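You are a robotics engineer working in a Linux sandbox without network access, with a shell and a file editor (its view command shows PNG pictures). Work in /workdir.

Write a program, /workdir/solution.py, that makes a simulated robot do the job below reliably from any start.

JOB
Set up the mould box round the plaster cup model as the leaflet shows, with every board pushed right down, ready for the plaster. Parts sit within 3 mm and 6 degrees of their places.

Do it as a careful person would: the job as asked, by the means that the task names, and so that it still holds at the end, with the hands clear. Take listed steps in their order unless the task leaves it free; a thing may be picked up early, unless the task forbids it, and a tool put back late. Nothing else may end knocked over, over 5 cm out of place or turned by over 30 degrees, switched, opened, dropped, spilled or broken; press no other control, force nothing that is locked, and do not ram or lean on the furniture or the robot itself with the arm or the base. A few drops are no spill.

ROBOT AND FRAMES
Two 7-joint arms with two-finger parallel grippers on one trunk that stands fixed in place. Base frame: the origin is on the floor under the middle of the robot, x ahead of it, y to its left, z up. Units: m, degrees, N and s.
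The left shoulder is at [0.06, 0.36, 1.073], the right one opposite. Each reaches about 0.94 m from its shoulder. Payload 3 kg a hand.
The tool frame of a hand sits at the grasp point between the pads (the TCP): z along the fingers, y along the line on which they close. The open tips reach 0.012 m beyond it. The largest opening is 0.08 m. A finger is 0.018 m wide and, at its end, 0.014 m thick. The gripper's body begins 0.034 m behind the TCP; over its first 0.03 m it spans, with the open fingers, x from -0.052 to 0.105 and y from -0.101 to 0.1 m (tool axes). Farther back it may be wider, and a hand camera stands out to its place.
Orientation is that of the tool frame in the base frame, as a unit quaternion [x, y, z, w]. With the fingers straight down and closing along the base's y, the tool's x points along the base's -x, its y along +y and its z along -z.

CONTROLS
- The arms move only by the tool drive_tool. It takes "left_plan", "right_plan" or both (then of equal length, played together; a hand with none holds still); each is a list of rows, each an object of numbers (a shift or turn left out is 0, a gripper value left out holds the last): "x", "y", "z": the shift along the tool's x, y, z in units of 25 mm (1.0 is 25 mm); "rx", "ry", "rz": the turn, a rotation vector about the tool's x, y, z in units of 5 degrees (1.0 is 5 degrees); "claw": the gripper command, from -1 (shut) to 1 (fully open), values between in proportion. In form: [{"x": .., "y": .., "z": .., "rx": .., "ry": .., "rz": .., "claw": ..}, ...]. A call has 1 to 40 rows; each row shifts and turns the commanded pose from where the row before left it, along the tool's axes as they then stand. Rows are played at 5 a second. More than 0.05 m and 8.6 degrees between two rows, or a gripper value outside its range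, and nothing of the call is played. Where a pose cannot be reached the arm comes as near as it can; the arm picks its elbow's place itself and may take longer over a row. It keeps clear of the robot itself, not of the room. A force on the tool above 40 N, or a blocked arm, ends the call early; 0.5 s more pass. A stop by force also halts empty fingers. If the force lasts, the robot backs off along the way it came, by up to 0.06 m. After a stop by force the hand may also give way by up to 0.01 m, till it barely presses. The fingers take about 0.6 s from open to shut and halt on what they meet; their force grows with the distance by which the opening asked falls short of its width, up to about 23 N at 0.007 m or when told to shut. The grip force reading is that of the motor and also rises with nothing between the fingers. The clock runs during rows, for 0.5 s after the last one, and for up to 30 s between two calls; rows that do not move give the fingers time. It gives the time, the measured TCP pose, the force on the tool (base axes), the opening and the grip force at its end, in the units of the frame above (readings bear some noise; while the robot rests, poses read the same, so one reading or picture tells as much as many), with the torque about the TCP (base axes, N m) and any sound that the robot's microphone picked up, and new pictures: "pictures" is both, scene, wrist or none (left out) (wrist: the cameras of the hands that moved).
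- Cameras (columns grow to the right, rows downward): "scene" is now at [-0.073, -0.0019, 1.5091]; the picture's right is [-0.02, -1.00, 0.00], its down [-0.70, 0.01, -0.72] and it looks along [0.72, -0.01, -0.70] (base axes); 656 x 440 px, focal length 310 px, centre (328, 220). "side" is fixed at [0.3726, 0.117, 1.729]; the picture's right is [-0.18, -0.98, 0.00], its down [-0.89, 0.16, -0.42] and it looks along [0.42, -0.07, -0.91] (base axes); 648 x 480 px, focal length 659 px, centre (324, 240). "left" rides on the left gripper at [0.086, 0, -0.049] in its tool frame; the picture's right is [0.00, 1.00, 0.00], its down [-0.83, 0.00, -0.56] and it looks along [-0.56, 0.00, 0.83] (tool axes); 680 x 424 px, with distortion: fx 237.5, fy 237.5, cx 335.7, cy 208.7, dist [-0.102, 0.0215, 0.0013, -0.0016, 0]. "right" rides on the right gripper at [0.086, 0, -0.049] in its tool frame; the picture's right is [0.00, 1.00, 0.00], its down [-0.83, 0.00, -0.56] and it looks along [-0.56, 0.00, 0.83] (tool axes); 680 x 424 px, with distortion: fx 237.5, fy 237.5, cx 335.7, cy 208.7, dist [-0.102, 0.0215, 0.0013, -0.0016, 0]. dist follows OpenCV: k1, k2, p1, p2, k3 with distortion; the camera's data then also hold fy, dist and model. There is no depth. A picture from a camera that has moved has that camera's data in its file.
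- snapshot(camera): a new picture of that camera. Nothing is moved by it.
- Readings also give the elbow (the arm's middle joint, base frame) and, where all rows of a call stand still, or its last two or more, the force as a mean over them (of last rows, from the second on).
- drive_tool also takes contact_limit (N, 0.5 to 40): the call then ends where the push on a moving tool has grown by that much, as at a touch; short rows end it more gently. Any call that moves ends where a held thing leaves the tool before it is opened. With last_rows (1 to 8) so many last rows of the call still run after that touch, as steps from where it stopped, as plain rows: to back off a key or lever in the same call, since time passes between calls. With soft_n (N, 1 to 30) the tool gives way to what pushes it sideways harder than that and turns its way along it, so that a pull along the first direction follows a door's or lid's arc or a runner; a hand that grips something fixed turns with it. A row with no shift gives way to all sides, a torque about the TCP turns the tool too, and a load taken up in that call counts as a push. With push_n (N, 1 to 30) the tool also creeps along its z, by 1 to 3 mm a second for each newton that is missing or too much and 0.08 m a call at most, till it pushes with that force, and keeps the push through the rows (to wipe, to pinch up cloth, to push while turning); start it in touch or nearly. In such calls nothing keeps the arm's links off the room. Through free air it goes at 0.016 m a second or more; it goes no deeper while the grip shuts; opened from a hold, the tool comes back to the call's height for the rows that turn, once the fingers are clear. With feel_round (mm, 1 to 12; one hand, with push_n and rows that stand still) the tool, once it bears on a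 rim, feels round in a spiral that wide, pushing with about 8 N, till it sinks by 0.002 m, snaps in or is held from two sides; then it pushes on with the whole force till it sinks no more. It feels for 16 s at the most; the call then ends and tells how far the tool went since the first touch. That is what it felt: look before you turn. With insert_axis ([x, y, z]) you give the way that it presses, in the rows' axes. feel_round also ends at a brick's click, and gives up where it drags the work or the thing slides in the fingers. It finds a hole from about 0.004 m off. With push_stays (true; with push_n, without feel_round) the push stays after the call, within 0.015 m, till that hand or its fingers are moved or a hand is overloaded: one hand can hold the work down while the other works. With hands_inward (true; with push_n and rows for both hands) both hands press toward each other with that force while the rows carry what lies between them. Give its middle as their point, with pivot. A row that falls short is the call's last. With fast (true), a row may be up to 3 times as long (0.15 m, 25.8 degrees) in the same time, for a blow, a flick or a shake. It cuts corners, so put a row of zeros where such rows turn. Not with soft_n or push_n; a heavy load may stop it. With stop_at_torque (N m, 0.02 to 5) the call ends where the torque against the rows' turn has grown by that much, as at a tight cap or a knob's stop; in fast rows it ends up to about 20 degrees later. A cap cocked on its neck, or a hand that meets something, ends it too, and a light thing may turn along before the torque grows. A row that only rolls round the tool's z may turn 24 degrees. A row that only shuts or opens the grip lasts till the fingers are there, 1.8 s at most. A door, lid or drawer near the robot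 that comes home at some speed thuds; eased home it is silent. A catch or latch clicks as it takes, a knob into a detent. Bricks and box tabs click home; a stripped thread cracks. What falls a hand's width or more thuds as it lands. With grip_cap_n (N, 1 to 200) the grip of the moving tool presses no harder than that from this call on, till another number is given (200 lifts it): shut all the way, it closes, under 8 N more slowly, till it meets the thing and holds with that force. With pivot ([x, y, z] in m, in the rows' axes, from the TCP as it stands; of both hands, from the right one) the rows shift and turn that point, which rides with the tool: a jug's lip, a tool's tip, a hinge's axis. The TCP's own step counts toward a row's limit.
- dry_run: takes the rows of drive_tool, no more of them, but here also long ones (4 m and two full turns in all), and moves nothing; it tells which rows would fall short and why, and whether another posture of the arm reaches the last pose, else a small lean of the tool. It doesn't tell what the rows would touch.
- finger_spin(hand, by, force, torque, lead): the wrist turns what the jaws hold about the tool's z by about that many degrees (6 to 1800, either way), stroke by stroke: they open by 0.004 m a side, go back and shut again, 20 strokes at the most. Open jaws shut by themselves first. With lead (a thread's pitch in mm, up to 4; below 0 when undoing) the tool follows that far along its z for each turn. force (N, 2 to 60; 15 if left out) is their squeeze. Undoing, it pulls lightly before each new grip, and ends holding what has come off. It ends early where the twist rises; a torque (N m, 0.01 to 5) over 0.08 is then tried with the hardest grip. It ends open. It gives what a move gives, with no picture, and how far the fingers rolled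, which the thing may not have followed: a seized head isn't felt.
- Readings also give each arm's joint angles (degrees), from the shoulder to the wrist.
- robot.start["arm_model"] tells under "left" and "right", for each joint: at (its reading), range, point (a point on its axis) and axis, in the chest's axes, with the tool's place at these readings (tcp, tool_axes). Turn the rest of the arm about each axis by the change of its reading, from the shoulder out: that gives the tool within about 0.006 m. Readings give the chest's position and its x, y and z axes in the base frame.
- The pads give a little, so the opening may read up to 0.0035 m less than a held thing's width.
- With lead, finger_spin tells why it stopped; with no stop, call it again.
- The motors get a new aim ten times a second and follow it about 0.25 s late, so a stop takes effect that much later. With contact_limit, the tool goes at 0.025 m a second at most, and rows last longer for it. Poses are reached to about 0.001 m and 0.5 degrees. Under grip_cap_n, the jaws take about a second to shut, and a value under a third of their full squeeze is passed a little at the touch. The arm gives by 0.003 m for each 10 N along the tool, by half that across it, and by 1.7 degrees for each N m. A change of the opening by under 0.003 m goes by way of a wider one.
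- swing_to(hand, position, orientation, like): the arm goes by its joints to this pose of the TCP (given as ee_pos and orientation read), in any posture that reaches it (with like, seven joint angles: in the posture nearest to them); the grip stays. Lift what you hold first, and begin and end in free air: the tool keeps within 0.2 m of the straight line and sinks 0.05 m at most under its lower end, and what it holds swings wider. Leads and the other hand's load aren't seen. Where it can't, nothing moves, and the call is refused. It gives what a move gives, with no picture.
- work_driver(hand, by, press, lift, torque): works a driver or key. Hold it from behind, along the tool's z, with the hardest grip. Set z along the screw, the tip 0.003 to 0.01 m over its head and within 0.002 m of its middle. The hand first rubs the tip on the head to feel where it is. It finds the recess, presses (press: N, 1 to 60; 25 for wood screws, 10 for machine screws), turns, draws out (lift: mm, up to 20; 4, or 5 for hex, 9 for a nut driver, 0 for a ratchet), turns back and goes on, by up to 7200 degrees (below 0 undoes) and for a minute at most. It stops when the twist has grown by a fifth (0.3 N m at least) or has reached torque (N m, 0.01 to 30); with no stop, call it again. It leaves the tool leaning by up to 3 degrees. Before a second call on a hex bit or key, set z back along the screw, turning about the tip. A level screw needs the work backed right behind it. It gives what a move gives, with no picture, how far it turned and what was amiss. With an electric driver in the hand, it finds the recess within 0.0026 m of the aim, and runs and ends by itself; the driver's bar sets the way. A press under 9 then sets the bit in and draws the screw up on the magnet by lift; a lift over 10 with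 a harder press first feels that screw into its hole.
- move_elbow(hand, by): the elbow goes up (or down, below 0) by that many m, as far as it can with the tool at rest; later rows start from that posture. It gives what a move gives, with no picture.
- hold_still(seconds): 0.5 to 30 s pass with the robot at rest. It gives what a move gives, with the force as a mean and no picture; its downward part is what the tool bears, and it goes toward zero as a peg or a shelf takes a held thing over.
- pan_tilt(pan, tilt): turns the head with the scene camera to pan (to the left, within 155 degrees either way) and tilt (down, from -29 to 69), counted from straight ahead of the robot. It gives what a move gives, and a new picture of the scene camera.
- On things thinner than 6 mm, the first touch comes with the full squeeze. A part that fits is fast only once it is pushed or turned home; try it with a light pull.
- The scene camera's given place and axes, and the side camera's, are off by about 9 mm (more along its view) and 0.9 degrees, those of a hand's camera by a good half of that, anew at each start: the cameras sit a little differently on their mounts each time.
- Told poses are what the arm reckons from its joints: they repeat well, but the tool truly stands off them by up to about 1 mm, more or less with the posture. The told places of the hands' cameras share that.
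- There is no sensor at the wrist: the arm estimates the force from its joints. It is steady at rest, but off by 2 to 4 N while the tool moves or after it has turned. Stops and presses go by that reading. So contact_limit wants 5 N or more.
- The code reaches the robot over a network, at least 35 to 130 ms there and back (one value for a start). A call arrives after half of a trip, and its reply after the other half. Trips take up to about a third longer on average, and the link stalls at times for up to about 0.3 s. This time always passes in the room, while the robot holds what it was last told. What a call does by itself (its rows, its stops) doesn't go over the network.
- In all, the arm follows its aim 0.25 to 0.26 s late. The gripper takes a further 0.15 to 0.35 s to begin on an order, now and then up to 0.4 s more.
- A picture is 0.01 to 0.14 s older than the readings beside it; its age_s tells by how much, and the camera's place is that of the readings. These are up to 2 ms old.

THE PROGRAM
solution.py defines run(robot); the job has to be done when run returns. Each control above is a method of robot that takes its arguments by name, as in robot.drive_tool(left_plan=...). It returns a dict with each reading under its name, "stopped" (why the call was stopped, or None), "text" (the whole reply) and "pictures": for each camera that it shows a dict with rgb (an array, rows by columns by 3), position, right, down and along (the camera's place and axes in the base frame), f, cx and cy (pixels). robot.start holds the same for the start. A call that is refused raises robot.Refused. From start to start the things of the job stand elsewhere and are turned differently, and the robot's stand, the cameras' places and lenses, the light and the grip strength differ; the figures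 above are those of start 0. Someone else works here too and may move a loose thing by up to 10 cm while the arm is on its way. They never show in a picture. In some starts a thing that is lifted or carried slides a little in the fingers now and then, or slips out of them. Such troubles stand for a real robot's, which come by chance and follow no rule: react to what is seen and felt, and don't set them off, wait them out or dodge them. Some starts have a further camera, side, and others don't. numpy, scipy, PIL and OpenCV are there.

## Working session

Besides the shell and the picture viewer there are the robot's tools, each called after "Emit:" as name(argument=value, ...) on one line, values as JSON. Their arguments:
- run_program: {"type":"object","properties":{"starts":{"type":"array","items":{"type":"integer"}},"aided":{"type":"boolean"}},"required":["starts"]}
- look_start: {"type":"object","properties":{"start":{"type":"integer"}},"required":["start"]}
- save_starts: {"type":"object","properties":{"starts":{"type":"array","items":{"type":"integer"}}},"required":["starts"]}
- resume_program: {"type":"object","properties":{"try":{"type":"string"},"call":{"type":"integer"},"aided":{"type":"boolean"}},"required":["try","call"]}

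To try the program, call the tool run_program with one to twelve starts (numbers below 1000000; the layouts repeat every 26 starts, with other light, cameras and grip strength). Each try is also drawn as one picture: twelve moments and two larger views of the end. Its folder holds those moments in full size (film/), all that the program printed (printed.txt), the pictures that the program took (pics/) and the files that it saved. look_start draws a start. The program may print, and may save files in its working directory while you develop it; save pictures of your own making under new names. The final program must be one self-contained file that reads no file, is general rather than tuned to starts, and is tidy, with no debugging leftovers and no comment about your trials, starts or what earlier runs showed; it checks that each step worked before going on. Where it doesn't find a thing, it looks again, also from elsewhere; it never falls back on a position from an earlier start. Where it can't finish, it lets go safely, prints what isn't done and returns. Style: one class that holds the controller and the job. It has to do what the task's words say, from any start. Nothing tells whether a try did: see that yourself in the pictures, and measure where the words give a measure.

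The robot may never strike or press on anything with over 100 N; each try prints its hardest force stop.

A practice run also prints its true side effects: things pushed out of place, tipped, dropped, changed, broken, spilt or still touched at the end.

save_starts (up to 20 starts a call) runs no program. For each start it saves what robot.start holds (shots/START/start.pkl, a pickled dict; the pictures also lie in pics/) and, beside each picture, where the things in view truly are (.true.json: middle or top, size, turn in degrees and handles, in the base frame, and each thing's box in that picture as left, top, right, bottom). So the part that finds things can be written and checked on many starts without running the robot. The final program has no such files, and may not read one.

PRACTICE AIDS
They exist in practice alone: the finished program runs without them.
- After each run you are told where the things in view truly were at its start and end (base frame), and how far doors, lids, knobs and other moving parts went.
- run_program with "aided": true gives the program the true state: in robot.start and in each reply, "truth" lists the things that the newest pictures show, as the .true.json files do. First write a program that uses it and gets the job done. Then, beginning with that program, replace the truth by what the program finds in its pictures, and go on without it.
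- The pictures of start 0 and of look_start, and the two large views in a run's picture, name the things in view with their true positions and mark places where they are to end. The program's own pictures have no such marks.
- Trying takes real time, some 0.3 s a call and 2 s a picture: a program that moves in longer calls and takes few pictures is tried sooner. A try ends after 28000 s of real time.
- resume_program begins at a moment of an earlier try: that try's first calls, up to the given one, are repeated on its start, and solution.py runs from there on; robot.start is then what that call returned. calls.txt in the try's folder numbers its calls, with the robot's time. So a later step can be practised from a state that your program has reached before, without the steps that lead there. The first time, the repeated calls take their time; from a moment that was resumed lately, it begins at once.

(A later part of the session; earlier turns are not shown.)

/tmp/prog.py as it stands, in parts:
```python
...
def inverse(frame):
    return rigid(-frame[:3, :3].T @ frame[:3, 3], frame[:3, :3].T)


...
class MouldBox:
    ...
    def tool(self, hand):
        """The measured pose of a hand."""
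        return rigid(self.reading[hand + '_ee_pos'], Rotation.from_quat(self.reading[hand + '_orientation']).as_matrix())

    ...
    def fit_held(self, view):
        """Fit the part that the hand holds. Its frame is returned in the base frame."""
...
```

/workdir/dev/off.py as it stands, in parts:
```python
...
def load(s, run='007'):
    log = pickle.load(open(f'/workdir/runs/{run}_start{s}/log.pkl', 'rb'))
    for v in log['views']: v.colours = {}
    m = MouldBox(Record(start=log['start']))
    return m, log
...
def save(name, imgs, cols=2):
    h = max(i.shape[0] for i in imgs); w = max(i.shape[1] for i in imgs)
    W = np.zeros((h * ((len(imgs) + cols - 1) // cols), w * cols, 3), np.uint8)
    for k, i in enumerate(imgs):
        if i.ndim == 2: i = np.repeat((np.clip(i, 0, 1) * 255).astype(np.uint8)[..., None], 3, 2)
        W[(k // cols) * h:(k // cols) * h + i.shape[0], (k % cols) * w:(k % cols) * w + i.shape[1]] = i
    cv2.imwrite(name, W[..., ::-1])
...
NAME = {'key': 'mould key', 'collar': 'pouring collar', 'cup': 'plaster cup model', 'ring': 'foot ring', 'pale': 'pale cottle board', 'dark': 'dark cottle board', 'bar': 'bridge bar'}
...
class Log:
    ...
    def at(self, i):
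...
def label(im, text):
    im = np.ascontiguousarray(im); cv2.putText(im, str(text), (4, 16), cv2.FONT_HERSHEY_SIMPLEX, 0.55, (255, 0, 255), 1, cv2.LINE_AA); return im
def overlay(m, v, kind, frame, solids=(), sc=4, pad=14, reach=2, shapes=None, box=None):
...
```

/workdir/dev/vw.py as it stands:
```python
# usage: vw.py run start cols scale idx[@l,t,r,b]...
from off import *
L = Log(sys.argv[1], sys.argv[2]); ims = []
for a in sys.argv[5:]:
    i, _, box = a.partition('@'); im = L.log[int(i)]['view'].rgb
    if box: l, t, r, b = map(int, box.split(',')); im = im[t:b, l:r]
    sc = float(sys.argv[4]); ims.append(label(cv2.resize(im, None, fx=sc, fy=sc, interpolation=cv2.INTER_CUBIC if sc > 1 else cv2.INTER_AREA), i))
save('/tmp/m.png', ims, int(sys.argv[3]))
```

```bash
cd /workdir && cat > dev/t13.py <<'E'
import sys,glob,re
import numpy as np
kinds=sys.argv[2].split(',')
num=lambda s:[float(x) for x in re.findall(r'-?\d+\.\d*(?:e-?\d+)?',s)]
for d in sorted(glob.glob(f'/workdir/runs/{int(sys.argv[1]):03d}_start*')):
    cur=None
    for l in open(d+'/notes.txt'):
        w=l.split()
        if len(w)<3 or w[0]=='[view': continue
        rest=' '.join(w[3:])
        if w[2]=='STEP':
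            if cur: print(cur)
            cur=f"{d[-3:]} {w[3]} {w[4][2]} tilt {num(rest)[-1]:4.0f}" if w[3] in kinds and w[4]!='None' else None; first=True
        if not cur: continue
        if w[2]=='hover' and w[4]!='None': hv=num(rest)
        if w[2]=='taken': n=num(rest); cur+=f" hov2 {hv[0]*1e3:4.1f} {hv[1]*1e3:4.1f} taken {n[0]*1e3:4.1f} {n[1]*1e3:4.1f}"
        if w[2]=='held': h=num(rest)
        if w[2]=='PUSH':
            if first: cur+=f" held {h[0]*1e3:4.1f} {h[1]*1e3:4.1f} |"; first=False
            cur+=' %.1f'%(1e3*float(w[5]))
    if cur: print(cur)
E
python dev/t13.py 9 key | awk '{print}' | sort -k13,13n | cut -c1-130
```

```text
113 key l tilt    0 hov2 -0.5 -0.7 taken  0.2 -0.6 held -0.5 -0.2 | -1.0
111 key l tilt  -20 hov2  0.1 -0.2 taken -0.2 -0.1 held -0.4 -0.2 | -0.5
108 key l tilt    0 hov2  0.2 -0.2 taken -0.2 -0.1 held -0.3 -0.1 | 0.2
114 key l tilt   10 hov2  0.4 -0.2 taken -0.2  0.3 held -0.3  0.3 | 0.2
105 key l tilt  -20 hov2  0.0  0.3 taken  0.2  0.2 held -0.2  0.0 | -0.6
114 key l tilt    0 hov2  0.1 -0.1 taken  0.2  0.4 held -0.2  0.4 | 5.9 0.5
108 key l tilt   10 hov2 -0.1  0.0 taken -0.2 -0.1 held -0.1 -0.1 | 0.2
109 key l tilt   18 hov2 -0.1 -0.4 taken  0.0  0.2 held -0.1  0.1 | 4.6 5.0 5.7 -1.0
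109 key l tilt  -28 hov2  0.0 -0.5 taken  0.4 -0.0 held -0.1  0.0 | 0.5
111 key l tilt    0 hov2  0.2  0.2 taken  0.2 -0.1 held -0.1 -0.2 | 0.1
111 key l tilt    0 hov2 -0.4 -0.1 taken -0.1 -0.3 held -0.1 -0.3 | 5.4 5.4 6.9 5.4 6.2 0.1
113 key l tilt    0 hov2  0.3 -0.3 taken  0.3 -0.2 held -0.1 -0.2 | 4.8 -0.0
115 key l tilt    0 hov2 -0.2 -0.3 taken  0.0 -0.2 held -0.1 -0.1 | 0.1
104 key l tilt    0 hov2  0.4 -0.0 taken  0.1  0.1 held  0.0  0.2 | 0.3
104 key l tilt   10 hov2 -0.0  0.2 taken  0.0  0.3 held  0.0  0.1 | 5.0 -0.7
105 key l tilt    0 hov2 -0.2 -0.1 taken  0.6  0.1 held  0.0  0.2 | 5.2 5.8 5.2 5.9 6.4 -0.4
106 key l tilt    0 hov2 -0.1 -0.3 taken -0.1 -0.2 held -0.0 -0.2 | 5.5 4.9 4.8 -0.5
108 key l tilt   10 hov2 -0.2  0.4 taken  0.0 -0.1 held -0.0 -0.1 | 0.1
110 key l tilt   18 hov2 -0.0 -0.5 taken  0.6  0.2
104 key l tilt    0 hov2  0.1 -0.2 taken  0.2  0.1 held  0.1  0.2 | -0.2
108 key l tilt    0 hov2 -0.2 -0.1 taken  0.4 -0.1 held  0.1 -0.1 | -0.1
114 key l tilt   10 hov2  0.3 -0.1 taken  0.3  0.3 held  0.2  0.3 | 0.3
106 key l tilt    0 hov2  0.1  0.1 taken  0.4 -0.1 held  0.3 -0.1 | 0.4
106 key l tilt    0 hov2  0.2 -0.1 taken  0.3 -0.1 held  0.3 -0.1 | -0.2
109 key l tilt   10 hov2  0.2 -0.0 taken  0.1  0.1 held  0.3  0.1 | 5.9 5.5 6.7 -0.1
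110 key l tilt    0 hov2  0.1 -0.1 taken  0.6  0.0 held  0.3  0.2 | -0.4
113 key l tilt    0 hov2  0.3  0.2 taken  0.4 -0.2 held  0.3 -0.2 | -0.5
104 key l tilt   10 hov2 -0.2  0.4 taken  0.2  0.1 held  0.4  0.0 | -0.5
107 key l tilt    0 hov2 -0.1 -0.1 taken  0.4 -0.2 held  0.4 -0.1 | 0.1
110 key l tilt   10 hov2  0.2 -0.2 taken  0.6  0.2 held  0.4  0.1 | -0.2
111 key l tilt    0 hov2 -0.1 -0.3 taken  0.4 -0.4 held  0.4 -0.3 | 0.3
115 key l tilt    0 hov2  0.2 -0.0 taken  0.2 -0.3 held  0.4 -0.2 | -0.2
105 key l tilt   10 hov2  0.0 -0.2 taken  0.5  0.2 held  0.5  0.3 | -0.6
106 key l tilt   10 hov2  0.2 -0.2 taken  0.5 -0.1 held  0.5 -0.2 | 0.1
112 key l tilt   10 hov2  0.2 -0.2 taken  0.6  0.0 held  0.5 -0.0 | -0.8
115 key l tilt   10 hov2 -0.1  0.2 taken  0.8 -0.1 held  0.5 -0.3 | 0.6
107 key l tilt   10 hov2 -0.2  0.1 taken  0.4 -0.0 held  0.6 -0.2 | 5.1 0.5
110 key l tilt    0 hov2  0.2  0.1 taken  0.6  0.2 held  0.6  0.1 | -0.2
112 key l tilt    0 hov2  0.2  0.1 taken  0.8 -0.1 held  0.6 -0.0 | 4.3 4.7 4.7 -0.5
107 key l tilt   10 hov2  0.0 -0.2 taken  0.8 -0.0 held  0.7 -0.2 | -0.3
107 key l tilt   10 hov2 -0.1  0.1 taken  0.6 -0.1 held  0.7 -0.1 | -0.1
109 key l tilt   18 hov2  0.1  0.1 taken  0.9  0.4 held  0.8  0.0 | 4.4
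112 key l tilt    0 hov2  0.4  0.0 taken  0.8 -0.1 held  0.8  0.0 | -0.9
113 key l tilt   18 hov2 -0.2  0.1 taken  1.1 -0.1 held  0.8 -0.2 | -0.6
115 key l tilt   18 hov2 -0.1 -0.2 taken  0.7 -0.2 held  0.8 -0.3 | -0.2
109 key l tilt   18 hov2  0.0  0.2 taken  0.9  0.2 held  0.9  0.0 | -0.4
112 key l tilt   10 hov2  0.3 -0.0 taken  1.2  0.0 held  0.9  0.1 | 5.9 5.4 6.0 -0.4
114 key l tilt   18 hov2 -0.2  0.2 taken  1.1  0.4 held  0.9  0.2 | -0.2
105 key l tilt   10 hov2 -0.2  0.2 taken  1.0  0.2 held  1.1  0.2 | -0.3
110 key l tilt   18 hov2  0.0 -0.1 taken  1.1  0.4 held  2.2  0.3 | -0.3
110 key l tilt   18 hov2  0.1 -0.2 taken  1.1  0.3 held  2.4  0.4 | 4.9
110 key l tilt   18 hov2  0.1 -0.2 taken  1.2  0.2 held  2.5  0.3 | 4.9
```

```bash
cd /workdir && for s in 107 114 115; do echo == $s; grep -B9 -A9 'left the tool' runs/009_start$s/notes.txt | cut -c1-190; done; echo == 109; grep -B14 -A4 -m1 'put back' runs/009_start109/notes.txt | cut -c1-150
```

```text
== 107
 126  179.0 verified True
 126  179.0 STEP collar ('left', 0.254334632675669, ([-0.   ,  0.   ,  0.014]), 7.016709298534876e-15)
      [view 46 call 128]
 128  182.1 hover collar [-0.0007 -0.0009  0.    ]
      [view 47 call 130]
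 130  184.3 hover collar [ 0.0002 -0.0001  0.    ]
 132  189.3 grasp collar False [0.0005 0.0004 0.0003] 0.0574
      [view 48 call 133]
 133  189.3 taken [ 0.0005 -0.0001] 0.8718
 135  191.8   ! drive_tool stopped in row 3 (left hand): the held thing left the tool; the commanded pose is now the 
      [view 49 call 138]
      [view 50 call 141]
      [view 51 call 143]
      [view 52 call 145]
      [view 53 call 147]
      [view 54 call 149]
 149  206.8 survey {} [0.7524 0.0992]
 149  206.8 STEP collar ('left', 0.2543635115143748, ([-0.   ,  0.   ,  0.014]), 7.016709298534876e-15)
      [view 55 call 151]
== 114
      [view 92 call 308]
 308  426.2 in place pale [-0. -0.] 0.8968 113 1.0
 308  426.2 verified True
 308  426.2 STEP dark ('right', 0.44855539932476496, ([0.018, 0.   , 0.079]), 7.016709298534876e-15)
      [view 93 call 310]
 310  430.9 hover dark [-0.002  -0.0006  0.    ]
 313  436.5 grasp dark False [-0.0003 -0.0002  0.    ] 0.0084
      [view 94 call 314]
 314  436.5 taken [ 0.0001  0.      0.0003 -0.0026 -0.0064 -0.0012] 0.9103
 316  439.0   ! drive_tool stopped in row 2 (right hand): the held thing left the tool; the commanded pose is now the
      [view 95 call 319]
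      [view 96 call 322]
      [view 97 call 324]
      [view 98 call 326]
      [view 99 call 328]
      [view 100 call 330]
 330  456.4 survey {} [0.6596 0.0589]
 330  456.4 STEP dark ('right', 0.4378090788112477, ([0.018, 0.   , 0.079]), 7.016709298534876e-15)
      [view 101 call 332]
== 115
      [view 105 call 359]
 359  499.7 in place dark [-0.0009 -0.    ] 0.8250 99 1.0
 359  499.7 verified True
 359  499.7 STEP bar ('right', 1.2050804645550117, ([0.0176, 0.    , 0.0329]), 9.999999999999995)
      [view 106 call 361]
 361  503.4 hover bar [ 0.002  -0.0005  0.    ]
 364  508.8 grasp bar False [ 0.0003  0.0002 -0.0003] 0.0084
      [view 107 call 365]
 365  508.8 taken [-0.0006 -0.0004  0.0004 -0.      0.0003  0.001 ] 1.0000
 367  512.3   ! drive_tool stopped in row 7 (right hand): the held thing left the tool; the commanded pose is now the
      [view 108 call 370]
      [view 109 call 373]
      [view 110 call 375]
      [view 111 call 377]
      [view 112 call 379]
      [view 113 call 381]
 381  525.9 survey {'bar': 1} [0.6766 0.0318]
      [view 114 call 383]
      [view 115 call 385]
== 109
      [view 21 call 59]
  59  110.9 taken [0.0009 0.0004] 0.8889
      [view 22 call 62]
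  62  115.9 held [0.0009 0.    ] 1.0000 0.0180
  62  115.9 plate True [-0.0003 -0.0002 -0.0002] -0.0377
      [view 23 call 64]
  64  117.7 held [0.0008 0.    ] 0.9630 0.0180
  64  117.7 plate True [ 0.0001  0.0002 -0.0001] 0.0094
  67  122.1   ! drive_tool stopped in row 8 (left hand): the force on the tool changed by as much as was asked; the c
  67  122.1 PUSH 0 True 0.0044 before [-0.      0.0001 -0.0006] [ 0.3313 -0.0766  0.045 ] after [-0.0008  0.0007] [0.3 0.4 1.8]
      [view 24 call 69]
  69  123.5 held [0.0045 0.0001] 0.7037 0.0180
      [view 25 call 71]
  72  131.1   ! drive_tool stopped in row 15 (left hand): the force on the tool changed by as much as was asked; the 
  72  131.1 put back [-0.0001 -0.0003 -0.0019]
      [view 26 call 73]
      [view 27 call 76]
      [view 28 call 79]
      [view 29 call 81]
```

```bash
cd /workdir/dev && cat > t14.py <<'E'
from off import *
# truth of a named thing along a log
run,s,name,a,b=sys.argv[1],sys.argv[2],NAME.get(sys.argv[3],sys.argv[3]),int(sys.argv[4]),int(sys.argv[5])
L=Log(run,s)
for i in range(a,min(b+1,len(L.log))):
    e=L.log[i]; v=e['view']
    print(i,e['call'],v.camera[0],v.tool[:3,3].round(3),[(t['centre'],t['yaw'],t['tilt'],t.get('foot_top_z')) for t in e['truth'] if t['name']==name])
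E
python t14.py 9 107 collar 47 50; python t14.py 9 114 dark 93 96;python t14.py 9 114 dark 101 101; python t14.py 9 115 bar 106 110; sed -n 133,138p ../runs/009_start107/calls.txt; python vw.py 9 114 3 0.66 93 94 95 99 100 101 && cp /tmp/m.png /tmp/m1.png;  python vw.py 9 115 3 0.66 106 107 108 111 112 113
```

```text
47 130 l [0.726 0.316 0.814] [([0.727, 0.316, 0.746], -113.0, 0, [0.74, 0.752])]
48 133 l [0.726 0.316 0.754] [([0.726, 0.315, 0.746], -113.0, 0, [0.74, 0.752])]
49 138 l [0.726 0.316 0.873] [([0.725, 0.314, 0.746], -114.0, 0, [0.74, 0.752])]
50 141 l [0.698 0.241 1.04 ] [([0.725, 0.314, 0.746], -114.0, 0, [0.74, 0.752])]
93 310 r [ 0.788 -0.13   0.884] [([0.801, -0.143, 0.788], -39.0, 0, [0.746, 0.831]), ([0.755, -0.2, 0.788], -39.0, 0, [0.746, 0.831])]
94 314 r [ 0.788 -0.131  0.825] [([0.802, -0.143, 0.789], -39.0, 0, [0.746, 0.831]), ([0.755, -0.2, 0.788], -39.0, 0, [0.746, 0.831])]
95 319 r [ 0.787 -0.131  0.918] [([0.795, -0.136, 0.788], -39.0, 0, [0.746, 0.831]), ([0.755, -0.2, 0.788], -39.0, 0, [0.746, 0.831])]
96 322 r [ 0.695 -0.074  1.04 ] [([0.795, -0.136, 0.788], -39.0, 0, [0.746, 0.831]), ([0.755, -0.2, 0.788], -39.0, 0, [0.746, 0.831])]
101 332 r [ 0.746 -0.096  0.885] [([0.795, -0.136, 0.788], -39.0, 0, [0.746, 0.831]), ([0.755, -0.2, 0.788], -39.0, 0, [0.746, 0.831])]
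106 361 r [ 0.83  -0.087  0.837] [([0.813, -0.088, 0.763], 8.0, 0, [0.746, 0.78])]
107 365 r [ 0.832 -0.086  0.779] [([0.813, -0.089, 0.763], 7.0, 0, [0.746, 0.78])]
108 370 r [ 0.809 -0.064  0.958] [([0.838, -0.044, 0.757], 13.0, 89, [0.74, 0.774])]
109 373 r [ 0.691 -0.107  1.039] [([0.838, -0.044, 0.757], 13.0, 89, [0.74, 0.774])]
110 375 r [ 0.52  -0.017  1.04 ] [([0.838, -0.044, 0.757], 13.0, 89, [0.74, 0.774])]
133 189.3 s snapshot
134 190.7 s drive_tool
135 191.8 s drive_tool
136 193.2 s drive_tool
137 194.7 s drive_tool
138 194.8 s snapshot
```

View /tmp/m1.png

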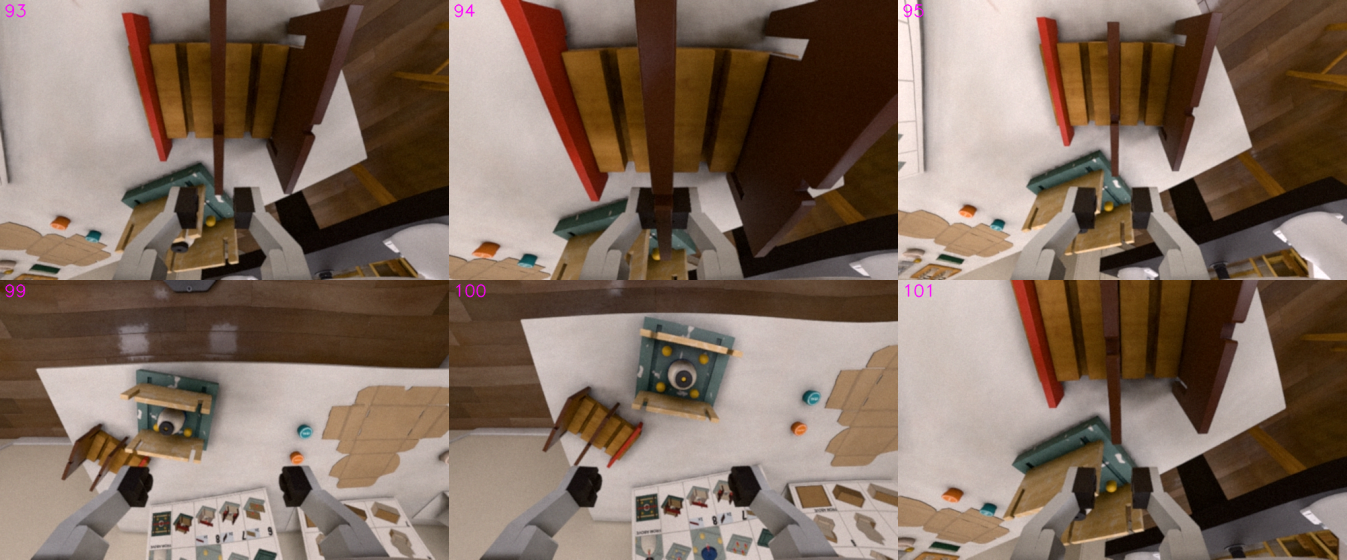

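View /tmp/m.png

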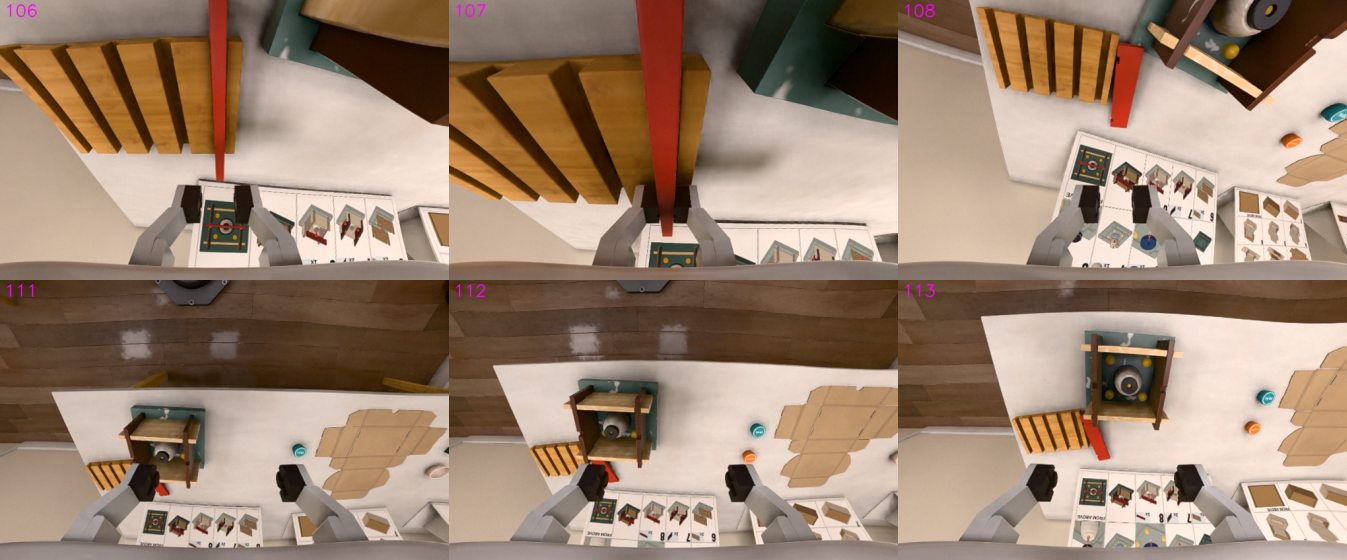

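```bash
cd /workdir && cat > dev/t15.py <<'E'
import sys,glob,re
import numpy as np
num=lambda s:[float(x) for x in re.findall(r'-?\d+\.\d*(?:e-?\d+)?',s)]
for d in sorted(glob.glob(f'/workdir/runs/{int(sys.argv[1]):03d}_start*')):
    out=d[-3:]
    for l in open(d+'/notes.txt'):
        w=l.split()
        if len(w)<3 or w[0]=='[view': continue
        rest=' '.join(w[3:])
        if w[2]=='STEP': kind=w[3]; out+=' | '+kind[:2]; pushed=False; cnt=0
        if w[2]=='taken': t=num(rest)
        if w[2]=='PUSH': pushed=True
        if w[2]=='held' and not pushed:
            h=num(rest)
            if len(h)==4: out+=' %.1f'%((h[0]-t[0])*1e3) if abs(h[0]-t[0])>.0006 else ''
            else:
                if cnt==0: h=list(np.array(h[:6])-t[:6])
                if max(abs(h[0]),abs(h[2]))>.0007 or abs(h[4])>.012: out+=' (%.1f %.1f %.1f°)'%(h[0]*1e3,h[2]*1e3,np.degrees(h[4]))
            cnt+=1
    print(out)
E
python dev/t15.py 9; echo; awk '/STEP dark/{p=1} p' runs/009_start109/notes.txt | grep -v '  !\|\[view' | cut -c1-175 | sed -n 1,32p
```

```text
104 | ke | ke | ke | ke | co | cu | ri | pa | pa | da | da | da | ba (-3.6 0.8 -0.7°)
105 | ke | ke | ke | ke | co | cu -0.8 | cu -0.6 | cu | cu | cu -1.2
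106 | ke | ke | ke | ke | co | cu | ri 0.7 0.7 | pa | pa | da | da | ba
107 | ke | ke | ke | ke | co | co | cu | ri | pa | pa | da | da | ba (1.9 -0.5 0.5°) (-1.1 0.3 -0.2°)
108 | ke | ke | ke | ke | co | cu | ri 0.6 0.6 | pa | pa | da (-1.3 0.6 0.3°) | da | da | ba (0.6 0.8 1.0°)
109 | ke | ke | ke | ke | ke | co | cu | ri | pa | pa | da | da | da | da | ba (3.2 -0.3 1.0°) (-0.9 0.2 -0.1°)
110 | ke 2.1 | ke 1.3 | ke 1.3 | ke 1.1 | ke | ke | ke | co | cu | ri | pa (-0.4 1.4 -0.3°) (0.3 -1.3 0.3°) | pa (0.2 -0.8 0.4°) | da | da (1.1 -0.5 -0.2°) | ba (0.7 0.5 0.9°)
111 | ke | ke | ke | ke | co | cu | ri | pa | pa | da (-0.8 0.4 -0.0°) | da | ba
112 | ke | ke | ke | ke | co | cu | cu | cu -1.2 -1.2 | cu | cu -0.6 | ri | pa | pa | da | da (-1.0 0.8 -0.3°) | ba (3.2 -0.2 1.0°) (-1.5 -0.2 -1.1°)
113 | ke | ke | ke | ke -0.7 | co | cu -1.2 -1.2 | ri | pa | pa | da | da | ba (-1.3 0.1 0.1°) (-1.9 0.6 0.0°)
114 | ke | ke | ke | ke | co | cu -0.8 -0.8 | ri | pa | pa (-0.0 -3.0 -2.9°) | da | da | da | da | da
115 | ke | ke | ke | ke | co | cu | cu | ri | pa | pa | da | da (0.1 -0.1 -1.0°) | ba

 316  465.9 STEP dark ('right', 0.4015628792683291, ([0.018, 0.   , 0.079]), 7.016709298534876e-15)
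 318  470.3 hover dark [ 0.0014 -0.0004  0.    ]
 321  475.9 grasp dark False [ 0.0002 -0.0002 -0.0002] 0.0086
 322  475.9 taken [-0.0002  0.0002 -0.0004 -0.0002 -0.0074 -0.0016] 1.0000
 325  481.8 held [-0.0006  0.0002 -0.0002  0.0088 -0.0052 -0.0009] 0.9744 0.0086
 325  481.8 plate True [ 0.0005  0.0001 -0.0002] -0.3439
 327  483.3 held [ 0.      0.0001 -0.      0.0269 -0.0002  0.0002] 0.9775 0.0086
 327  483.3 plate True [-0.0001 -0.0006  0.0001] 0.0488
 331  493.9 PUSH 0 False 0.0046 before [-0.0005 -0.0002  0.0004] [ 0.0316 -0.0992  0.2523] after [ 0.0005 -0.0009] [-2.5 -0.4 16.1]
 333  495.5 held [-0.0009 -0.0001  0.0007 -0.0029 -0.0032  0.0064] 0.8317 0.0086
 333  495.5 plate True [-0.0002  0.0006 -0.0005] 0.0958
 336  499.6 PUSH 1 False 0.0058 before [-0.0005  0.0002  0.0005] [-0.1466 -0.2619 -0.1247] after [-0.0001 -0.0013] [-6.1 -2.7 15. ]
 338  501.3 held [ 0.0014 -0.0001 -0.0008  0.0095 -0.009  -0.0002] 0.8202 0.0086
 338  501.3 plate False [0. 0. 0.] 0.0000
 340  505.2 PUSH 2 False 0.0048 before [0.0001 0.     0.0004] [0.1313 0.0296 0.0004] after [-0.0001 -0.0013] [-5.6 -1.6 13.7]
 342  506.8 held [ 0.0008 -0.0001 -0.0005  0.001  -0.0026 -0.0019] 0.8409 0.0086
 342  506.8 plate False [0. 0. 0.] 0.0000
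 344  511.0 PUSH 3 False 0.0040 before [-0.0002  0.0005 -0.0001] [-0.1531  0.0743  0.1102] after [-0.0006 -0.0011] [-3.2 -1.  12. ]
 346  512.6 held [-0.0008 -0.      0.0005 -0.0013 -0.0075 -0.0006] 0.8571 0.0086
 346  512.6 plate False [0. 0. 0.] 0.0000
 349  518.0 PUSH 4 True -0.0003 before [-0.0005 -0.     -0.0002] [ 0.154  -0.311   0.0465] after [-0.0004 -0.001 ] [-1.1  0.4  2.2]
 350  518.0 held [ 0.0019 -0.0003 -0.0008  0.0011 -0.0197  0.0042] 0.9000 0.0086
 355  525.8 pressed 0.0001 [-1.2 -2.3 11. ]
 359  529.7 in place dark [ 0.0004 -0.0001] 0.8974 70 1.0
 359  529.7 verified True
 359  529.7 STEP dark ('right', 0.3928667530801677, ([0.018, 0.   , 0.079]), 7.016709298534876e-15)
 361  533.9 hover dark [0.0015 0.     0.    ]
 364  539.5 grasp dark False [ 0.0001 -0.0001  0.    ] 0.0086
 365  539.5 taken [-0.0002  0.0002 -0.0003  0.0003 -0.0085  0.002 ] 0.8889
 368  544.3 held [-0.0004  0.0002 -0.0002  0.0094 -0.0076  0.0016] 0.9213 0.0086
 368  544.3 plate True [0.0001 0.0002 0.    ] -0.1055
 370  545.9 held [ 0.      0.0001 -0.0001  0.0213  0.0012  0.0001] 0.9775 0.0086
```

```bash
cd /workdir/dev && cat > t16.py <<'E'
from off import *
# absolute in-hand pose (relative to the nominal grip at 'taken') for boards, picture by picture
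run=sys.argv[1]; kinds=sys.argv[2].split(',')
for d in sorted(glob.glob(f'/workdir/runs/{int(run):03d}_start*')):
    s=d.split('start')[1]; L=Log(run,s); last=None; out=''
    for i,e in enumerate(L.log):
        ld=e['state'].get('load')
        if ld is None or ld.kind not in kinds: last=None; continue
        if last is None: out+=f' |{i}:'; last=ld.grip; n=0
        n+=1
        if n>5: continue
        g=inverse(ld.grip)
        out+=' %.1f'%np.degrees(np.arcsin(g[1,2]))
    print(s,out)
E
python t16.py 9 dark,pale
```

```text
104  |71: -0.0 -0.0 -0.3 -0.3 |77: 0.0 0.0 0.3 0.3 |83: -0.0 -0.0 0.0 0.0 -0.1 |91: 0.0 0.0 -0.0 -0.0 0.0 |114: -0.0 -0.0 -0.0 -0.0
105 
106  |74: 0.0 0.0 0.0 0.1 |80: 0.0 0.0 -0.1 -0.1 |86: 0.0 0.0 0.2 0.4 |92: 0.0 0.0 0.3 0.0 0.5
107  |79: 0.0 0.0 0.0 0.0 |85: 0.0 0.0 -0.4 -0.4 |91: 0.0 0.0 0.3 0.2 0.6 |101: 0.0 0.0 0.3 0.3
108  |71: -0.0 -0.0 -0.0 -0.1 |77: -0.0 -0.0 -0.1 -0.0 |83: 0.0 0.0 -0.2 -0.2 0.0 |100: -0.0 -0.0 0.3 0.3 0.3 |114: 0.0 0.0 -0.3 -0.3
109  |91: 0.0 0.0 -0.3 -0.3 |97: 0.0 0.0 -0.1 -0.1 |103: 0.0 0.0 -0.5 -2.0 -1.9 |113: 0.0 0.0 -0.5 -1.8 -1.7 |136: -0.0 -0.0 -0.7 -1.9 -1.8 |154: -0.0 -0.0 -0.4 -1.7 -1.6
110  |110: -0.0 -0.0 -0.3 -0.3 -0.2 |123: -0.0 -0.0 0.3 0.3 |129: -0.0 -0.0 -0.1 -0.3 |135: 0.0 0.0 -0.1 -0.1
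111  |74: 0.0 0.0 0.3 0.3 -0.0 |81: 0.0 0.0 0.3 0.4 |87: 0.0 0.0 -0.0 -0.0 -0.1 |94: 0.0 0.0 0.4 0.4 1.1
112  |125: 0.0 0.0 -0.2 -0.1 |131: 0.0 0.0 -0.1 -0.1 |137: 0.0 0.0 -0.0 -0.0 -0.1 |146: 0.0 0.0 -0.2 -0.1
113  |72: 0.0 0.0 -0.2 -0.1 |78: 0.0 0.0 0.1 0.1 |84: 0.0 0.0 -0.0 0.0 |90: 0.0 0.0 0.0 0.0 0.0
114  |70: -0.0 -0.0 0.0 0.1 -0.0 |79: 0.0 0.0 -0.4 -0.5 -0.9 |94: -0.0
115  |76: 0.0 0.0 -0.1 -0.1 |82: -0.0 -0.0 -0.1 -0.0 |88: -0.0 -0.0 -0.0 -0.0 0.4 |101: -0.0 -0.0 0.0 0.1
```

```bash
cd /workdir/dev && cat > t17.py <<'E'
from off import *
ims=[]
for a in sys.argv[2:]:
    s,i=a.split(':'); L=Log(sys.argv[1],s); m,v=L.at(int(i))
    fit=m.fit_held(v); print(a,fit.numbers,fit.share, [ (t['centre'],t['yaw'],t['tilt']) for t in L.log[int(i)]['truth'] if t['name']==NAME[m.load.kind]], fit.frame[:3,3]+fit.frame[:3,2]*.0425)
    ims.append(label(overlay(m,v,m.load.kind,fit.frame,sc=2,pad=70),a))
save('/tmp/m.png',ims,4)
E
python t17.py 9 109:103 109:104 109:105 109:106 104:92 104:93 104:94 104:95
```

```text
109:103 [-0.0002  0.0002 -0.0004 -0.0002 -0.0074 -0.0016] 1.0 [([0.771, -0.151, 0.788], 2.0, 0), ([0.774, -0.225, 0.789], 2.0, 0)] [ 0.774  -0.2247  0.788 ]
109:104 [-0.0006  0.0002 -0.0002  0.0088 -0.0052 -0.0009] 0.9743589743589743 [([0.771, -0.151, 0.788], 2.0, 0), ([0.674, 0.101, 0.906], -2.0, 0)] [0.674  0.1021 0.9055]
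109:105 [ 0.      0.0001 -0.      0.0269 -0.0002  0.0002] 0.9775280898876404 [([0.771, -0.151, 0.788], 2.0, 0), ([0.676, 0.1, 0.892], -3.0, 1)] [0.6755 0.102  0.8921]
109:106 [-0.0009 -0.0001  0.0007 -0.0029 -0.0032  0.0064] 0.8316831683168316 [([0.771, -0.151, 0.788], 2.0, 0), ([0.674, 0.099, 0.809], -2.0, 1)] [0.6736 0.1002 0.8091]
104:92 [ 0.     -0.     -0.0001  0.     -0.0045  0.0038] 0.9605263157894737 [([0.67, -0.013, 0.908], -1.0, 0), ([0.67, 0.106, 0.803], -1.0, 1)] [ 0.6702 -0.0131  0.9072]
104:93 [ 0.0004 -0.     -0.0003  0.0001  0.0007 -0.0006] 0.9868421052631579 [([0.67, -0.012, 0.894], -1.0, 1), ([0.67, 0.106, 0.803], -1.0, 1)] [ 0.6707 -0.0122  0.8936]
104:94 [-0.0021  0.0001  0.0014 -0.001   0.0112 -0.0032] 0.8461538461538461 [([0.669, -0.013, 0.808], -1.0, 0), ([0.671, 0.106, 0.801], -1.0, 0)] [ 0.6673 -0.0129  0.809 ]
104:95 [ 0.0001  0.     -0.0001 -0.0007  0.012   0.0001] 0.8421052631578947 [([0.67, -0.013, 0.811], -1.0, 1), ([0.671, 0.106, 0.801], -1.0, 0)] [ 0.6693 -0.0127  0.8111]
```

View /tmp/m.png

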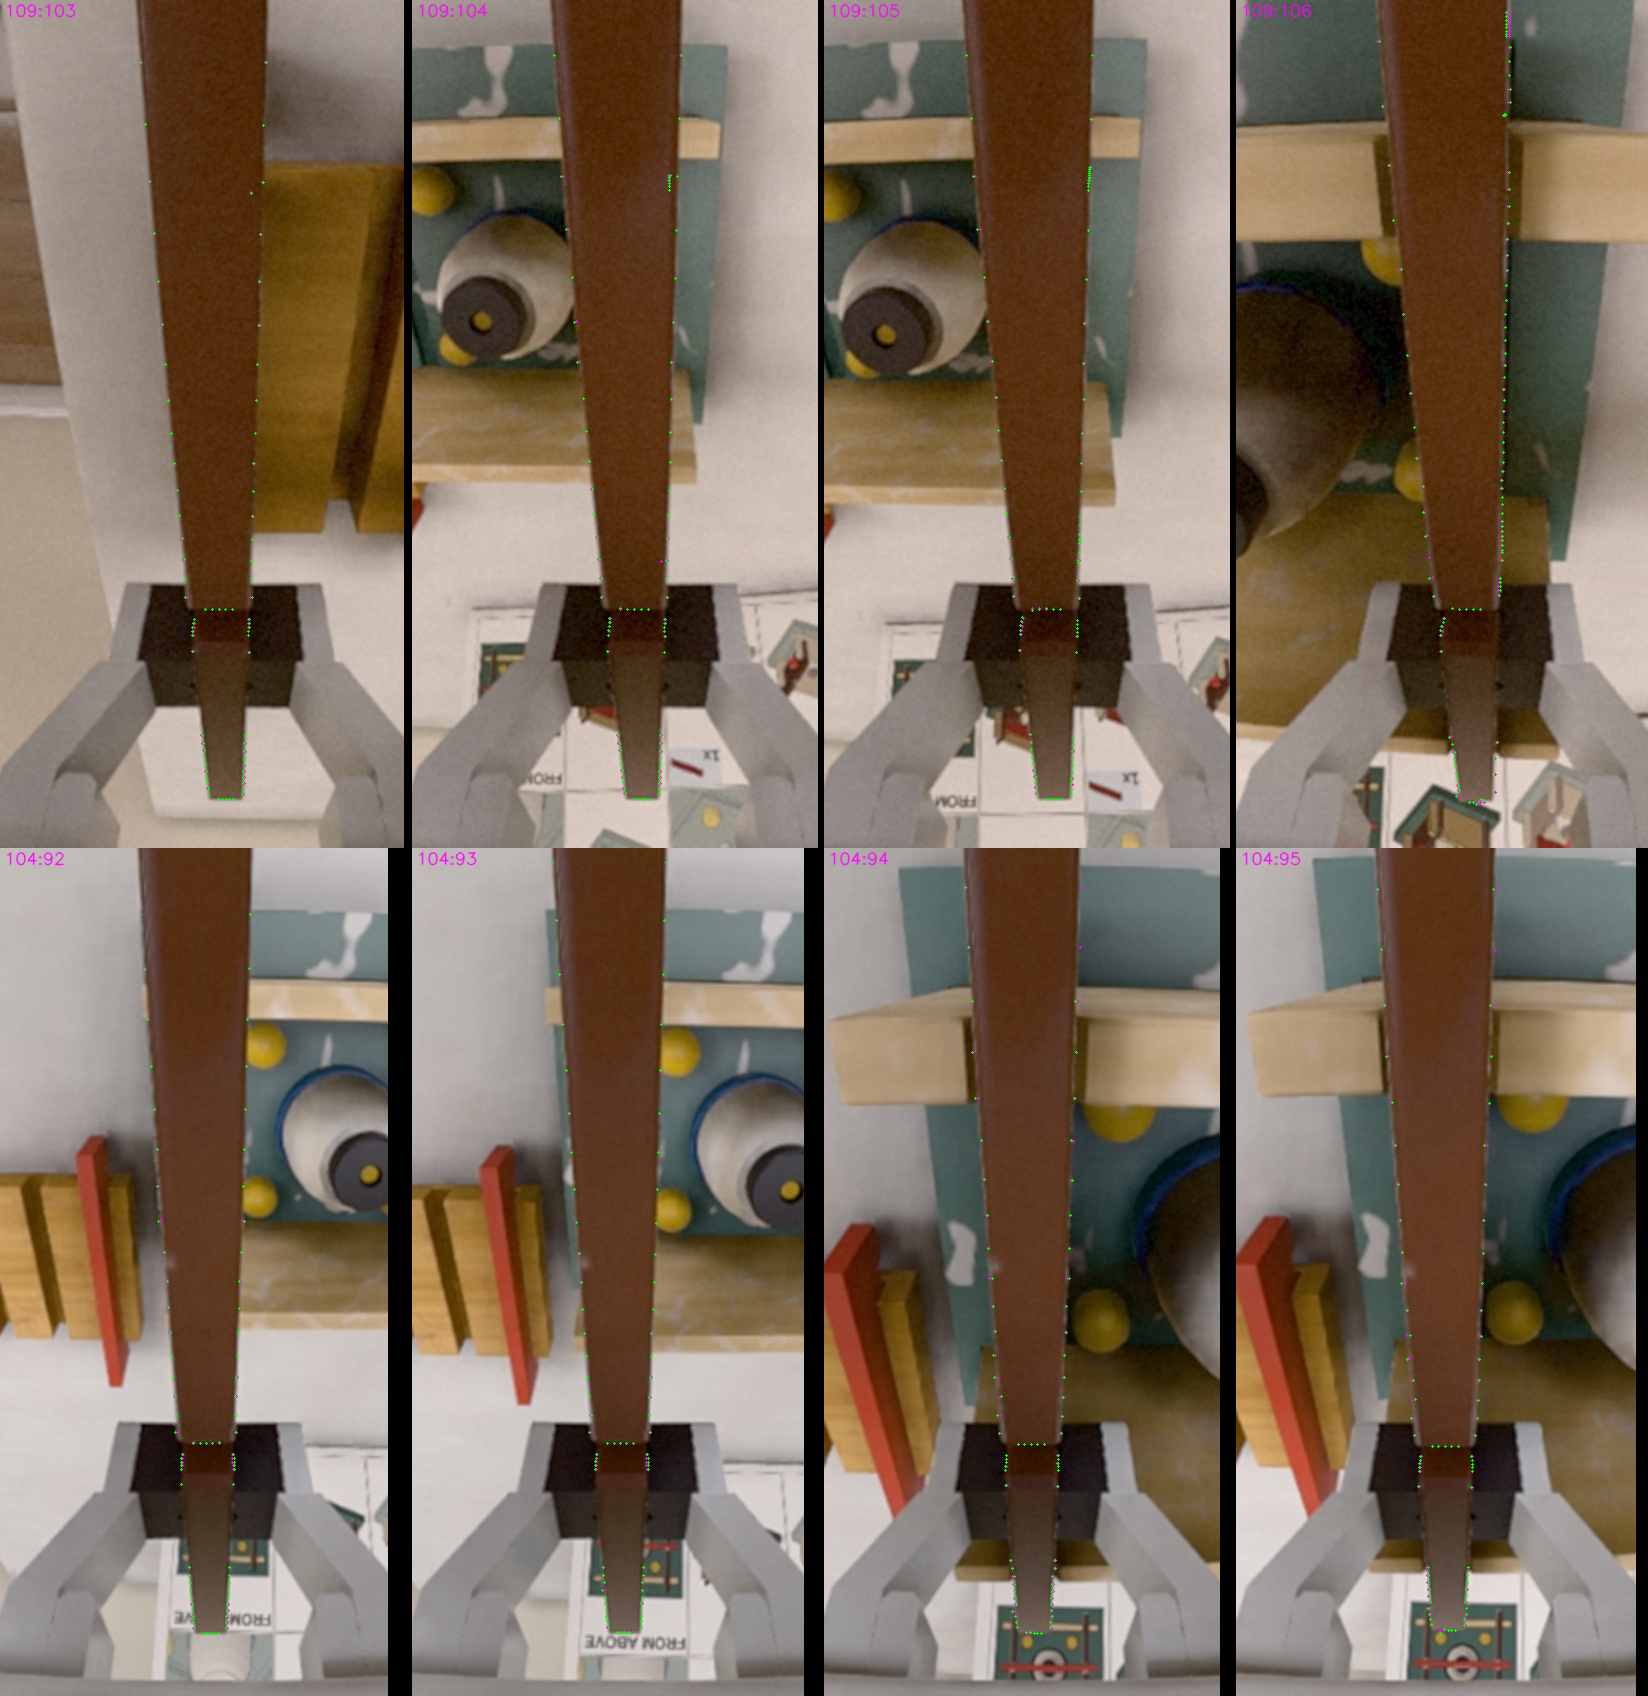

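```bash
cd /workdir/dev && python t14.py 9 108 pale 81 103 | cut -c1-170 | awk 'NR<8 || NR>14'; python t14.py 9 108 dark 83 87 | cut -c1-170;  python t14.py 9 106 pale 92 98 | cut -c1-170; grep -h pressed ../runs/009*/notes.txt | awk '{printf "%s ", $4*1000}'; python vw.py 9 108 3 0.66 81 84 85 86 96 98
```

```text
81 254 r [0.604 0.046 0.908] [([0.604, 0.047, 0.801], 94.0, 0, [0.759, 0.844]), ([0.723, 0.054, 0.801], 93.0, 0, [0.759, 0.844])]
82 256 r [ 0.795 -0.204  0.885] [([0.604, 0.047, 0.801], 94.0, 0, [0.759, 0.844]), ([0.723, 0.054, 0.801], 93.0, 0, [0.759, 0.844])]
83 260 r [ 0.796 -0.204  0.825] [([0.604, 0.047, 0.801], 94.0, 0, [0.759, 0.844]), ([0.723, 0.054, 0.801], 93.0, 0, [0.759, 0.844])]
84 263 r [0.643 0.109 0.944] [([0.604, 0.047, 0.801], 94.0, 0, [0.759, 0.844]), ([0.723, 0.054, 0.801], 93.0, 0, [0.759, 0.844])]
85 265 r [0.643 0.11  0.929] [([0.604, 0.047, 0.801], 94.0, 0, [0.759, 0.844]), ([0.723, 0.054, 0.801], 93.0, 0, [0.759, 0.844])]
86 271 r [0.641 0.108 0.878] [([0.607, 0.047, 0.802], 93.0, 3, [0.759, 0.844]), ([0.729, 0.054, 0.802], 93.0, 9, [0.759, 0.845])]
87 276 r [0.641 0.109 0.878] [([0.606, 0.047, 0.802], 93.0, 2, [0.759, 0.844]), ([0.733, 0.054, 0.801], 93.0, 15, [0.759, 0.843])]
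95 317 r [0.643 0.11  0.851] [([0.606, 0.049, 0.806], 93.0, 1, [0.764, 0.849]), ([0.784, 0.051, 0.758], 93.0, 110, [0.739, 0.777])]
96 322 r [0.646 0.11  0.85 ] [([0.608, 0.049, 0.807], 92.0, 4, [0.764, 0.849]), ([0.789, 0.052, 0.757], 93.0, 108, [0.74, 0.775])]
97 326 r [0.642 0.108 0.836] [([0.604, 0.046, 0.802], 94.0, 0, [0.759, 0.844]), ([0.789, 0.052, 0.757], 93.0, 108, [0.74, 0.775])]
98 336 r [0.641 0.109 0.908] [([0.604, 0.047, 0.801], 94.0, 0, [0.759, 0.844]), ([0.789, 0.052, 0.757], 93.0, 108, [0.74, 0.775])]
99 338 r [ 0.807 -0.131  0.884] [([0.604, 0.047, 0.801], 94.0, 0, [0.759, 0.844]), ([0.789, 0.052, 0.757], 93.0, 108, [0.74, 0.775])]
100 342 r [ 0.808 -0.13   0.825] [([0.604, 0.047, 0.801], 94.0, 0, [0.759, 0.844]), ([0.789, 0.052, 0.757], 93.0, 108, [0.74, 0.775])]
101 345 r [ 0.649 -0.01   0.944] [([0.604, 0.047, 0.801], 94.0, 0, [0.759, 0.844]), ([0.789, 0.052, 0.757], 93.0, 108, [0.74, 0.775])]
102 347 r [ 0.648 -0.01   0.929] [([0.604, 0.047, 0.801], 94.0, 0, [0.759, 0.844]), ([0.789, 0.052, 0.757], 93.0, 108, [0.74, 0.775])]
103 353 r [ 0.649 -0.01   0.879] [([0.605, 0.047, 0.801], 94.0, 0, [0.759, 0.844]), ([0.789, 0.052, 0.757], 93.0, 108, [0.74, 0.775])]
83 260 r [ 0.796 -0.204  0.825] [([0.826, -0.133, 0.788], -9.0, 0, [0.746, 0.831]), ([0.814, -0.206, 0.788], -9.0, 0, [0.746, 0.831])]
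84 263 r [0.643 0.109 0.944] [([0.826, -0.133, 0.788], -9.0, 0, [0.746, 0.831]), ([0.661, 0.11, 0.907], 3.0, 0, [0.864, 0.95])]
85 265 r [0.643 0.11  0.929] [([0.826, -0.133, 0.788], -9.0, 0, [0.746, 0.831]), ([0.661, 0.11, 0.893], 3.0, 0, [0.849, 0.936])]
86 271 r [0.641 0.108 0.878] [([0.826, -0.133, 0.788], -9.0, 0, [0.746, 0.831]), ([0.661, 0.109, 0.843], 3.0, 3, [0.797, 0.89])]
87 276 r [0.641 0.109 0.878] [([0.826, -0.133, 0.788], -9.0, 0, [0.746, 0.831]), ([0.66, 0.11, 0.844], 3.0, 3, [0.797, 0.89])]
92 307 r [ 0.801 -0.158  0.825] [([0.614, 0.072, 0.801], 77.0, 0, [0.759, 0.844]), ([0.73, 0.046, 0.801], 77.0, 0, [0.759, 0.844])]
93 310 r [0.642 0.002 0.943] [([0.614, 0.072, 0.801], 77.0, 0, [0.759, 0.844]), ([0.73, 0.046, 0.801], 77.0, 0, [0.759, 0.844])]
94 312 r [0.64  0.004 0.93 ] [([0.614, 0.072, 0.801], 77.0, 0, [0.759, 0.844]), ([0.73, 0.046, 0.801], 77.0, 0, [0.759, 0.844])]
95 317 r [0.64  0.005 0.88 ] [([0.614, 0.072, 0.801], 77.0, 0, [0.759, 0.844]), ([0.73, 0.046, 0.802], 77.0, 1, [0.759, 0.844])]
96 321 r [0.639 0.005 0.88 ] [([0.614, 0.072, 0.801], 77.0, 0, [0.759, 0.844]), ([0.729, 0.045, 0.803], 77.0, 2, [0.759, 0.847])]
97 326 r [0.642 0.003 0.881] [([0.615, 0.071, 0.802], 78.0, 1, [0.759, 0.844]), ([0.73, 0.045, 0.801], 77.0, 0, [0.759, 0.844])]
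98 330 r [0.641 0.004 0.839] [([0.613, 0.071, 0.802], 77.0, 1, [0.759, 0.844]), ([0.73, 0.045, 0.802], 77.0, 1, [0.759, 0.844])]
0.2 0.1 1.6 0 -0.3 0.2 -0.3 -0.5 -0.5 -0.7 -0.3 -0.4 0.6 -0.3 -0.8 -0.2 -0.3 -0.5 0 -1 0.8 0.4 0.1 0.1 -0.1 0.8 0 2 0.2 -0.1 0.2 -0.2 -0.7 -0.9 -0.6 0.4 0.5 0.6 0.2 -0.7 1.1 0.4 0.4 0.6 0.1 -0.3 -0.9 1.1 0.5 0.5 0.3 
```

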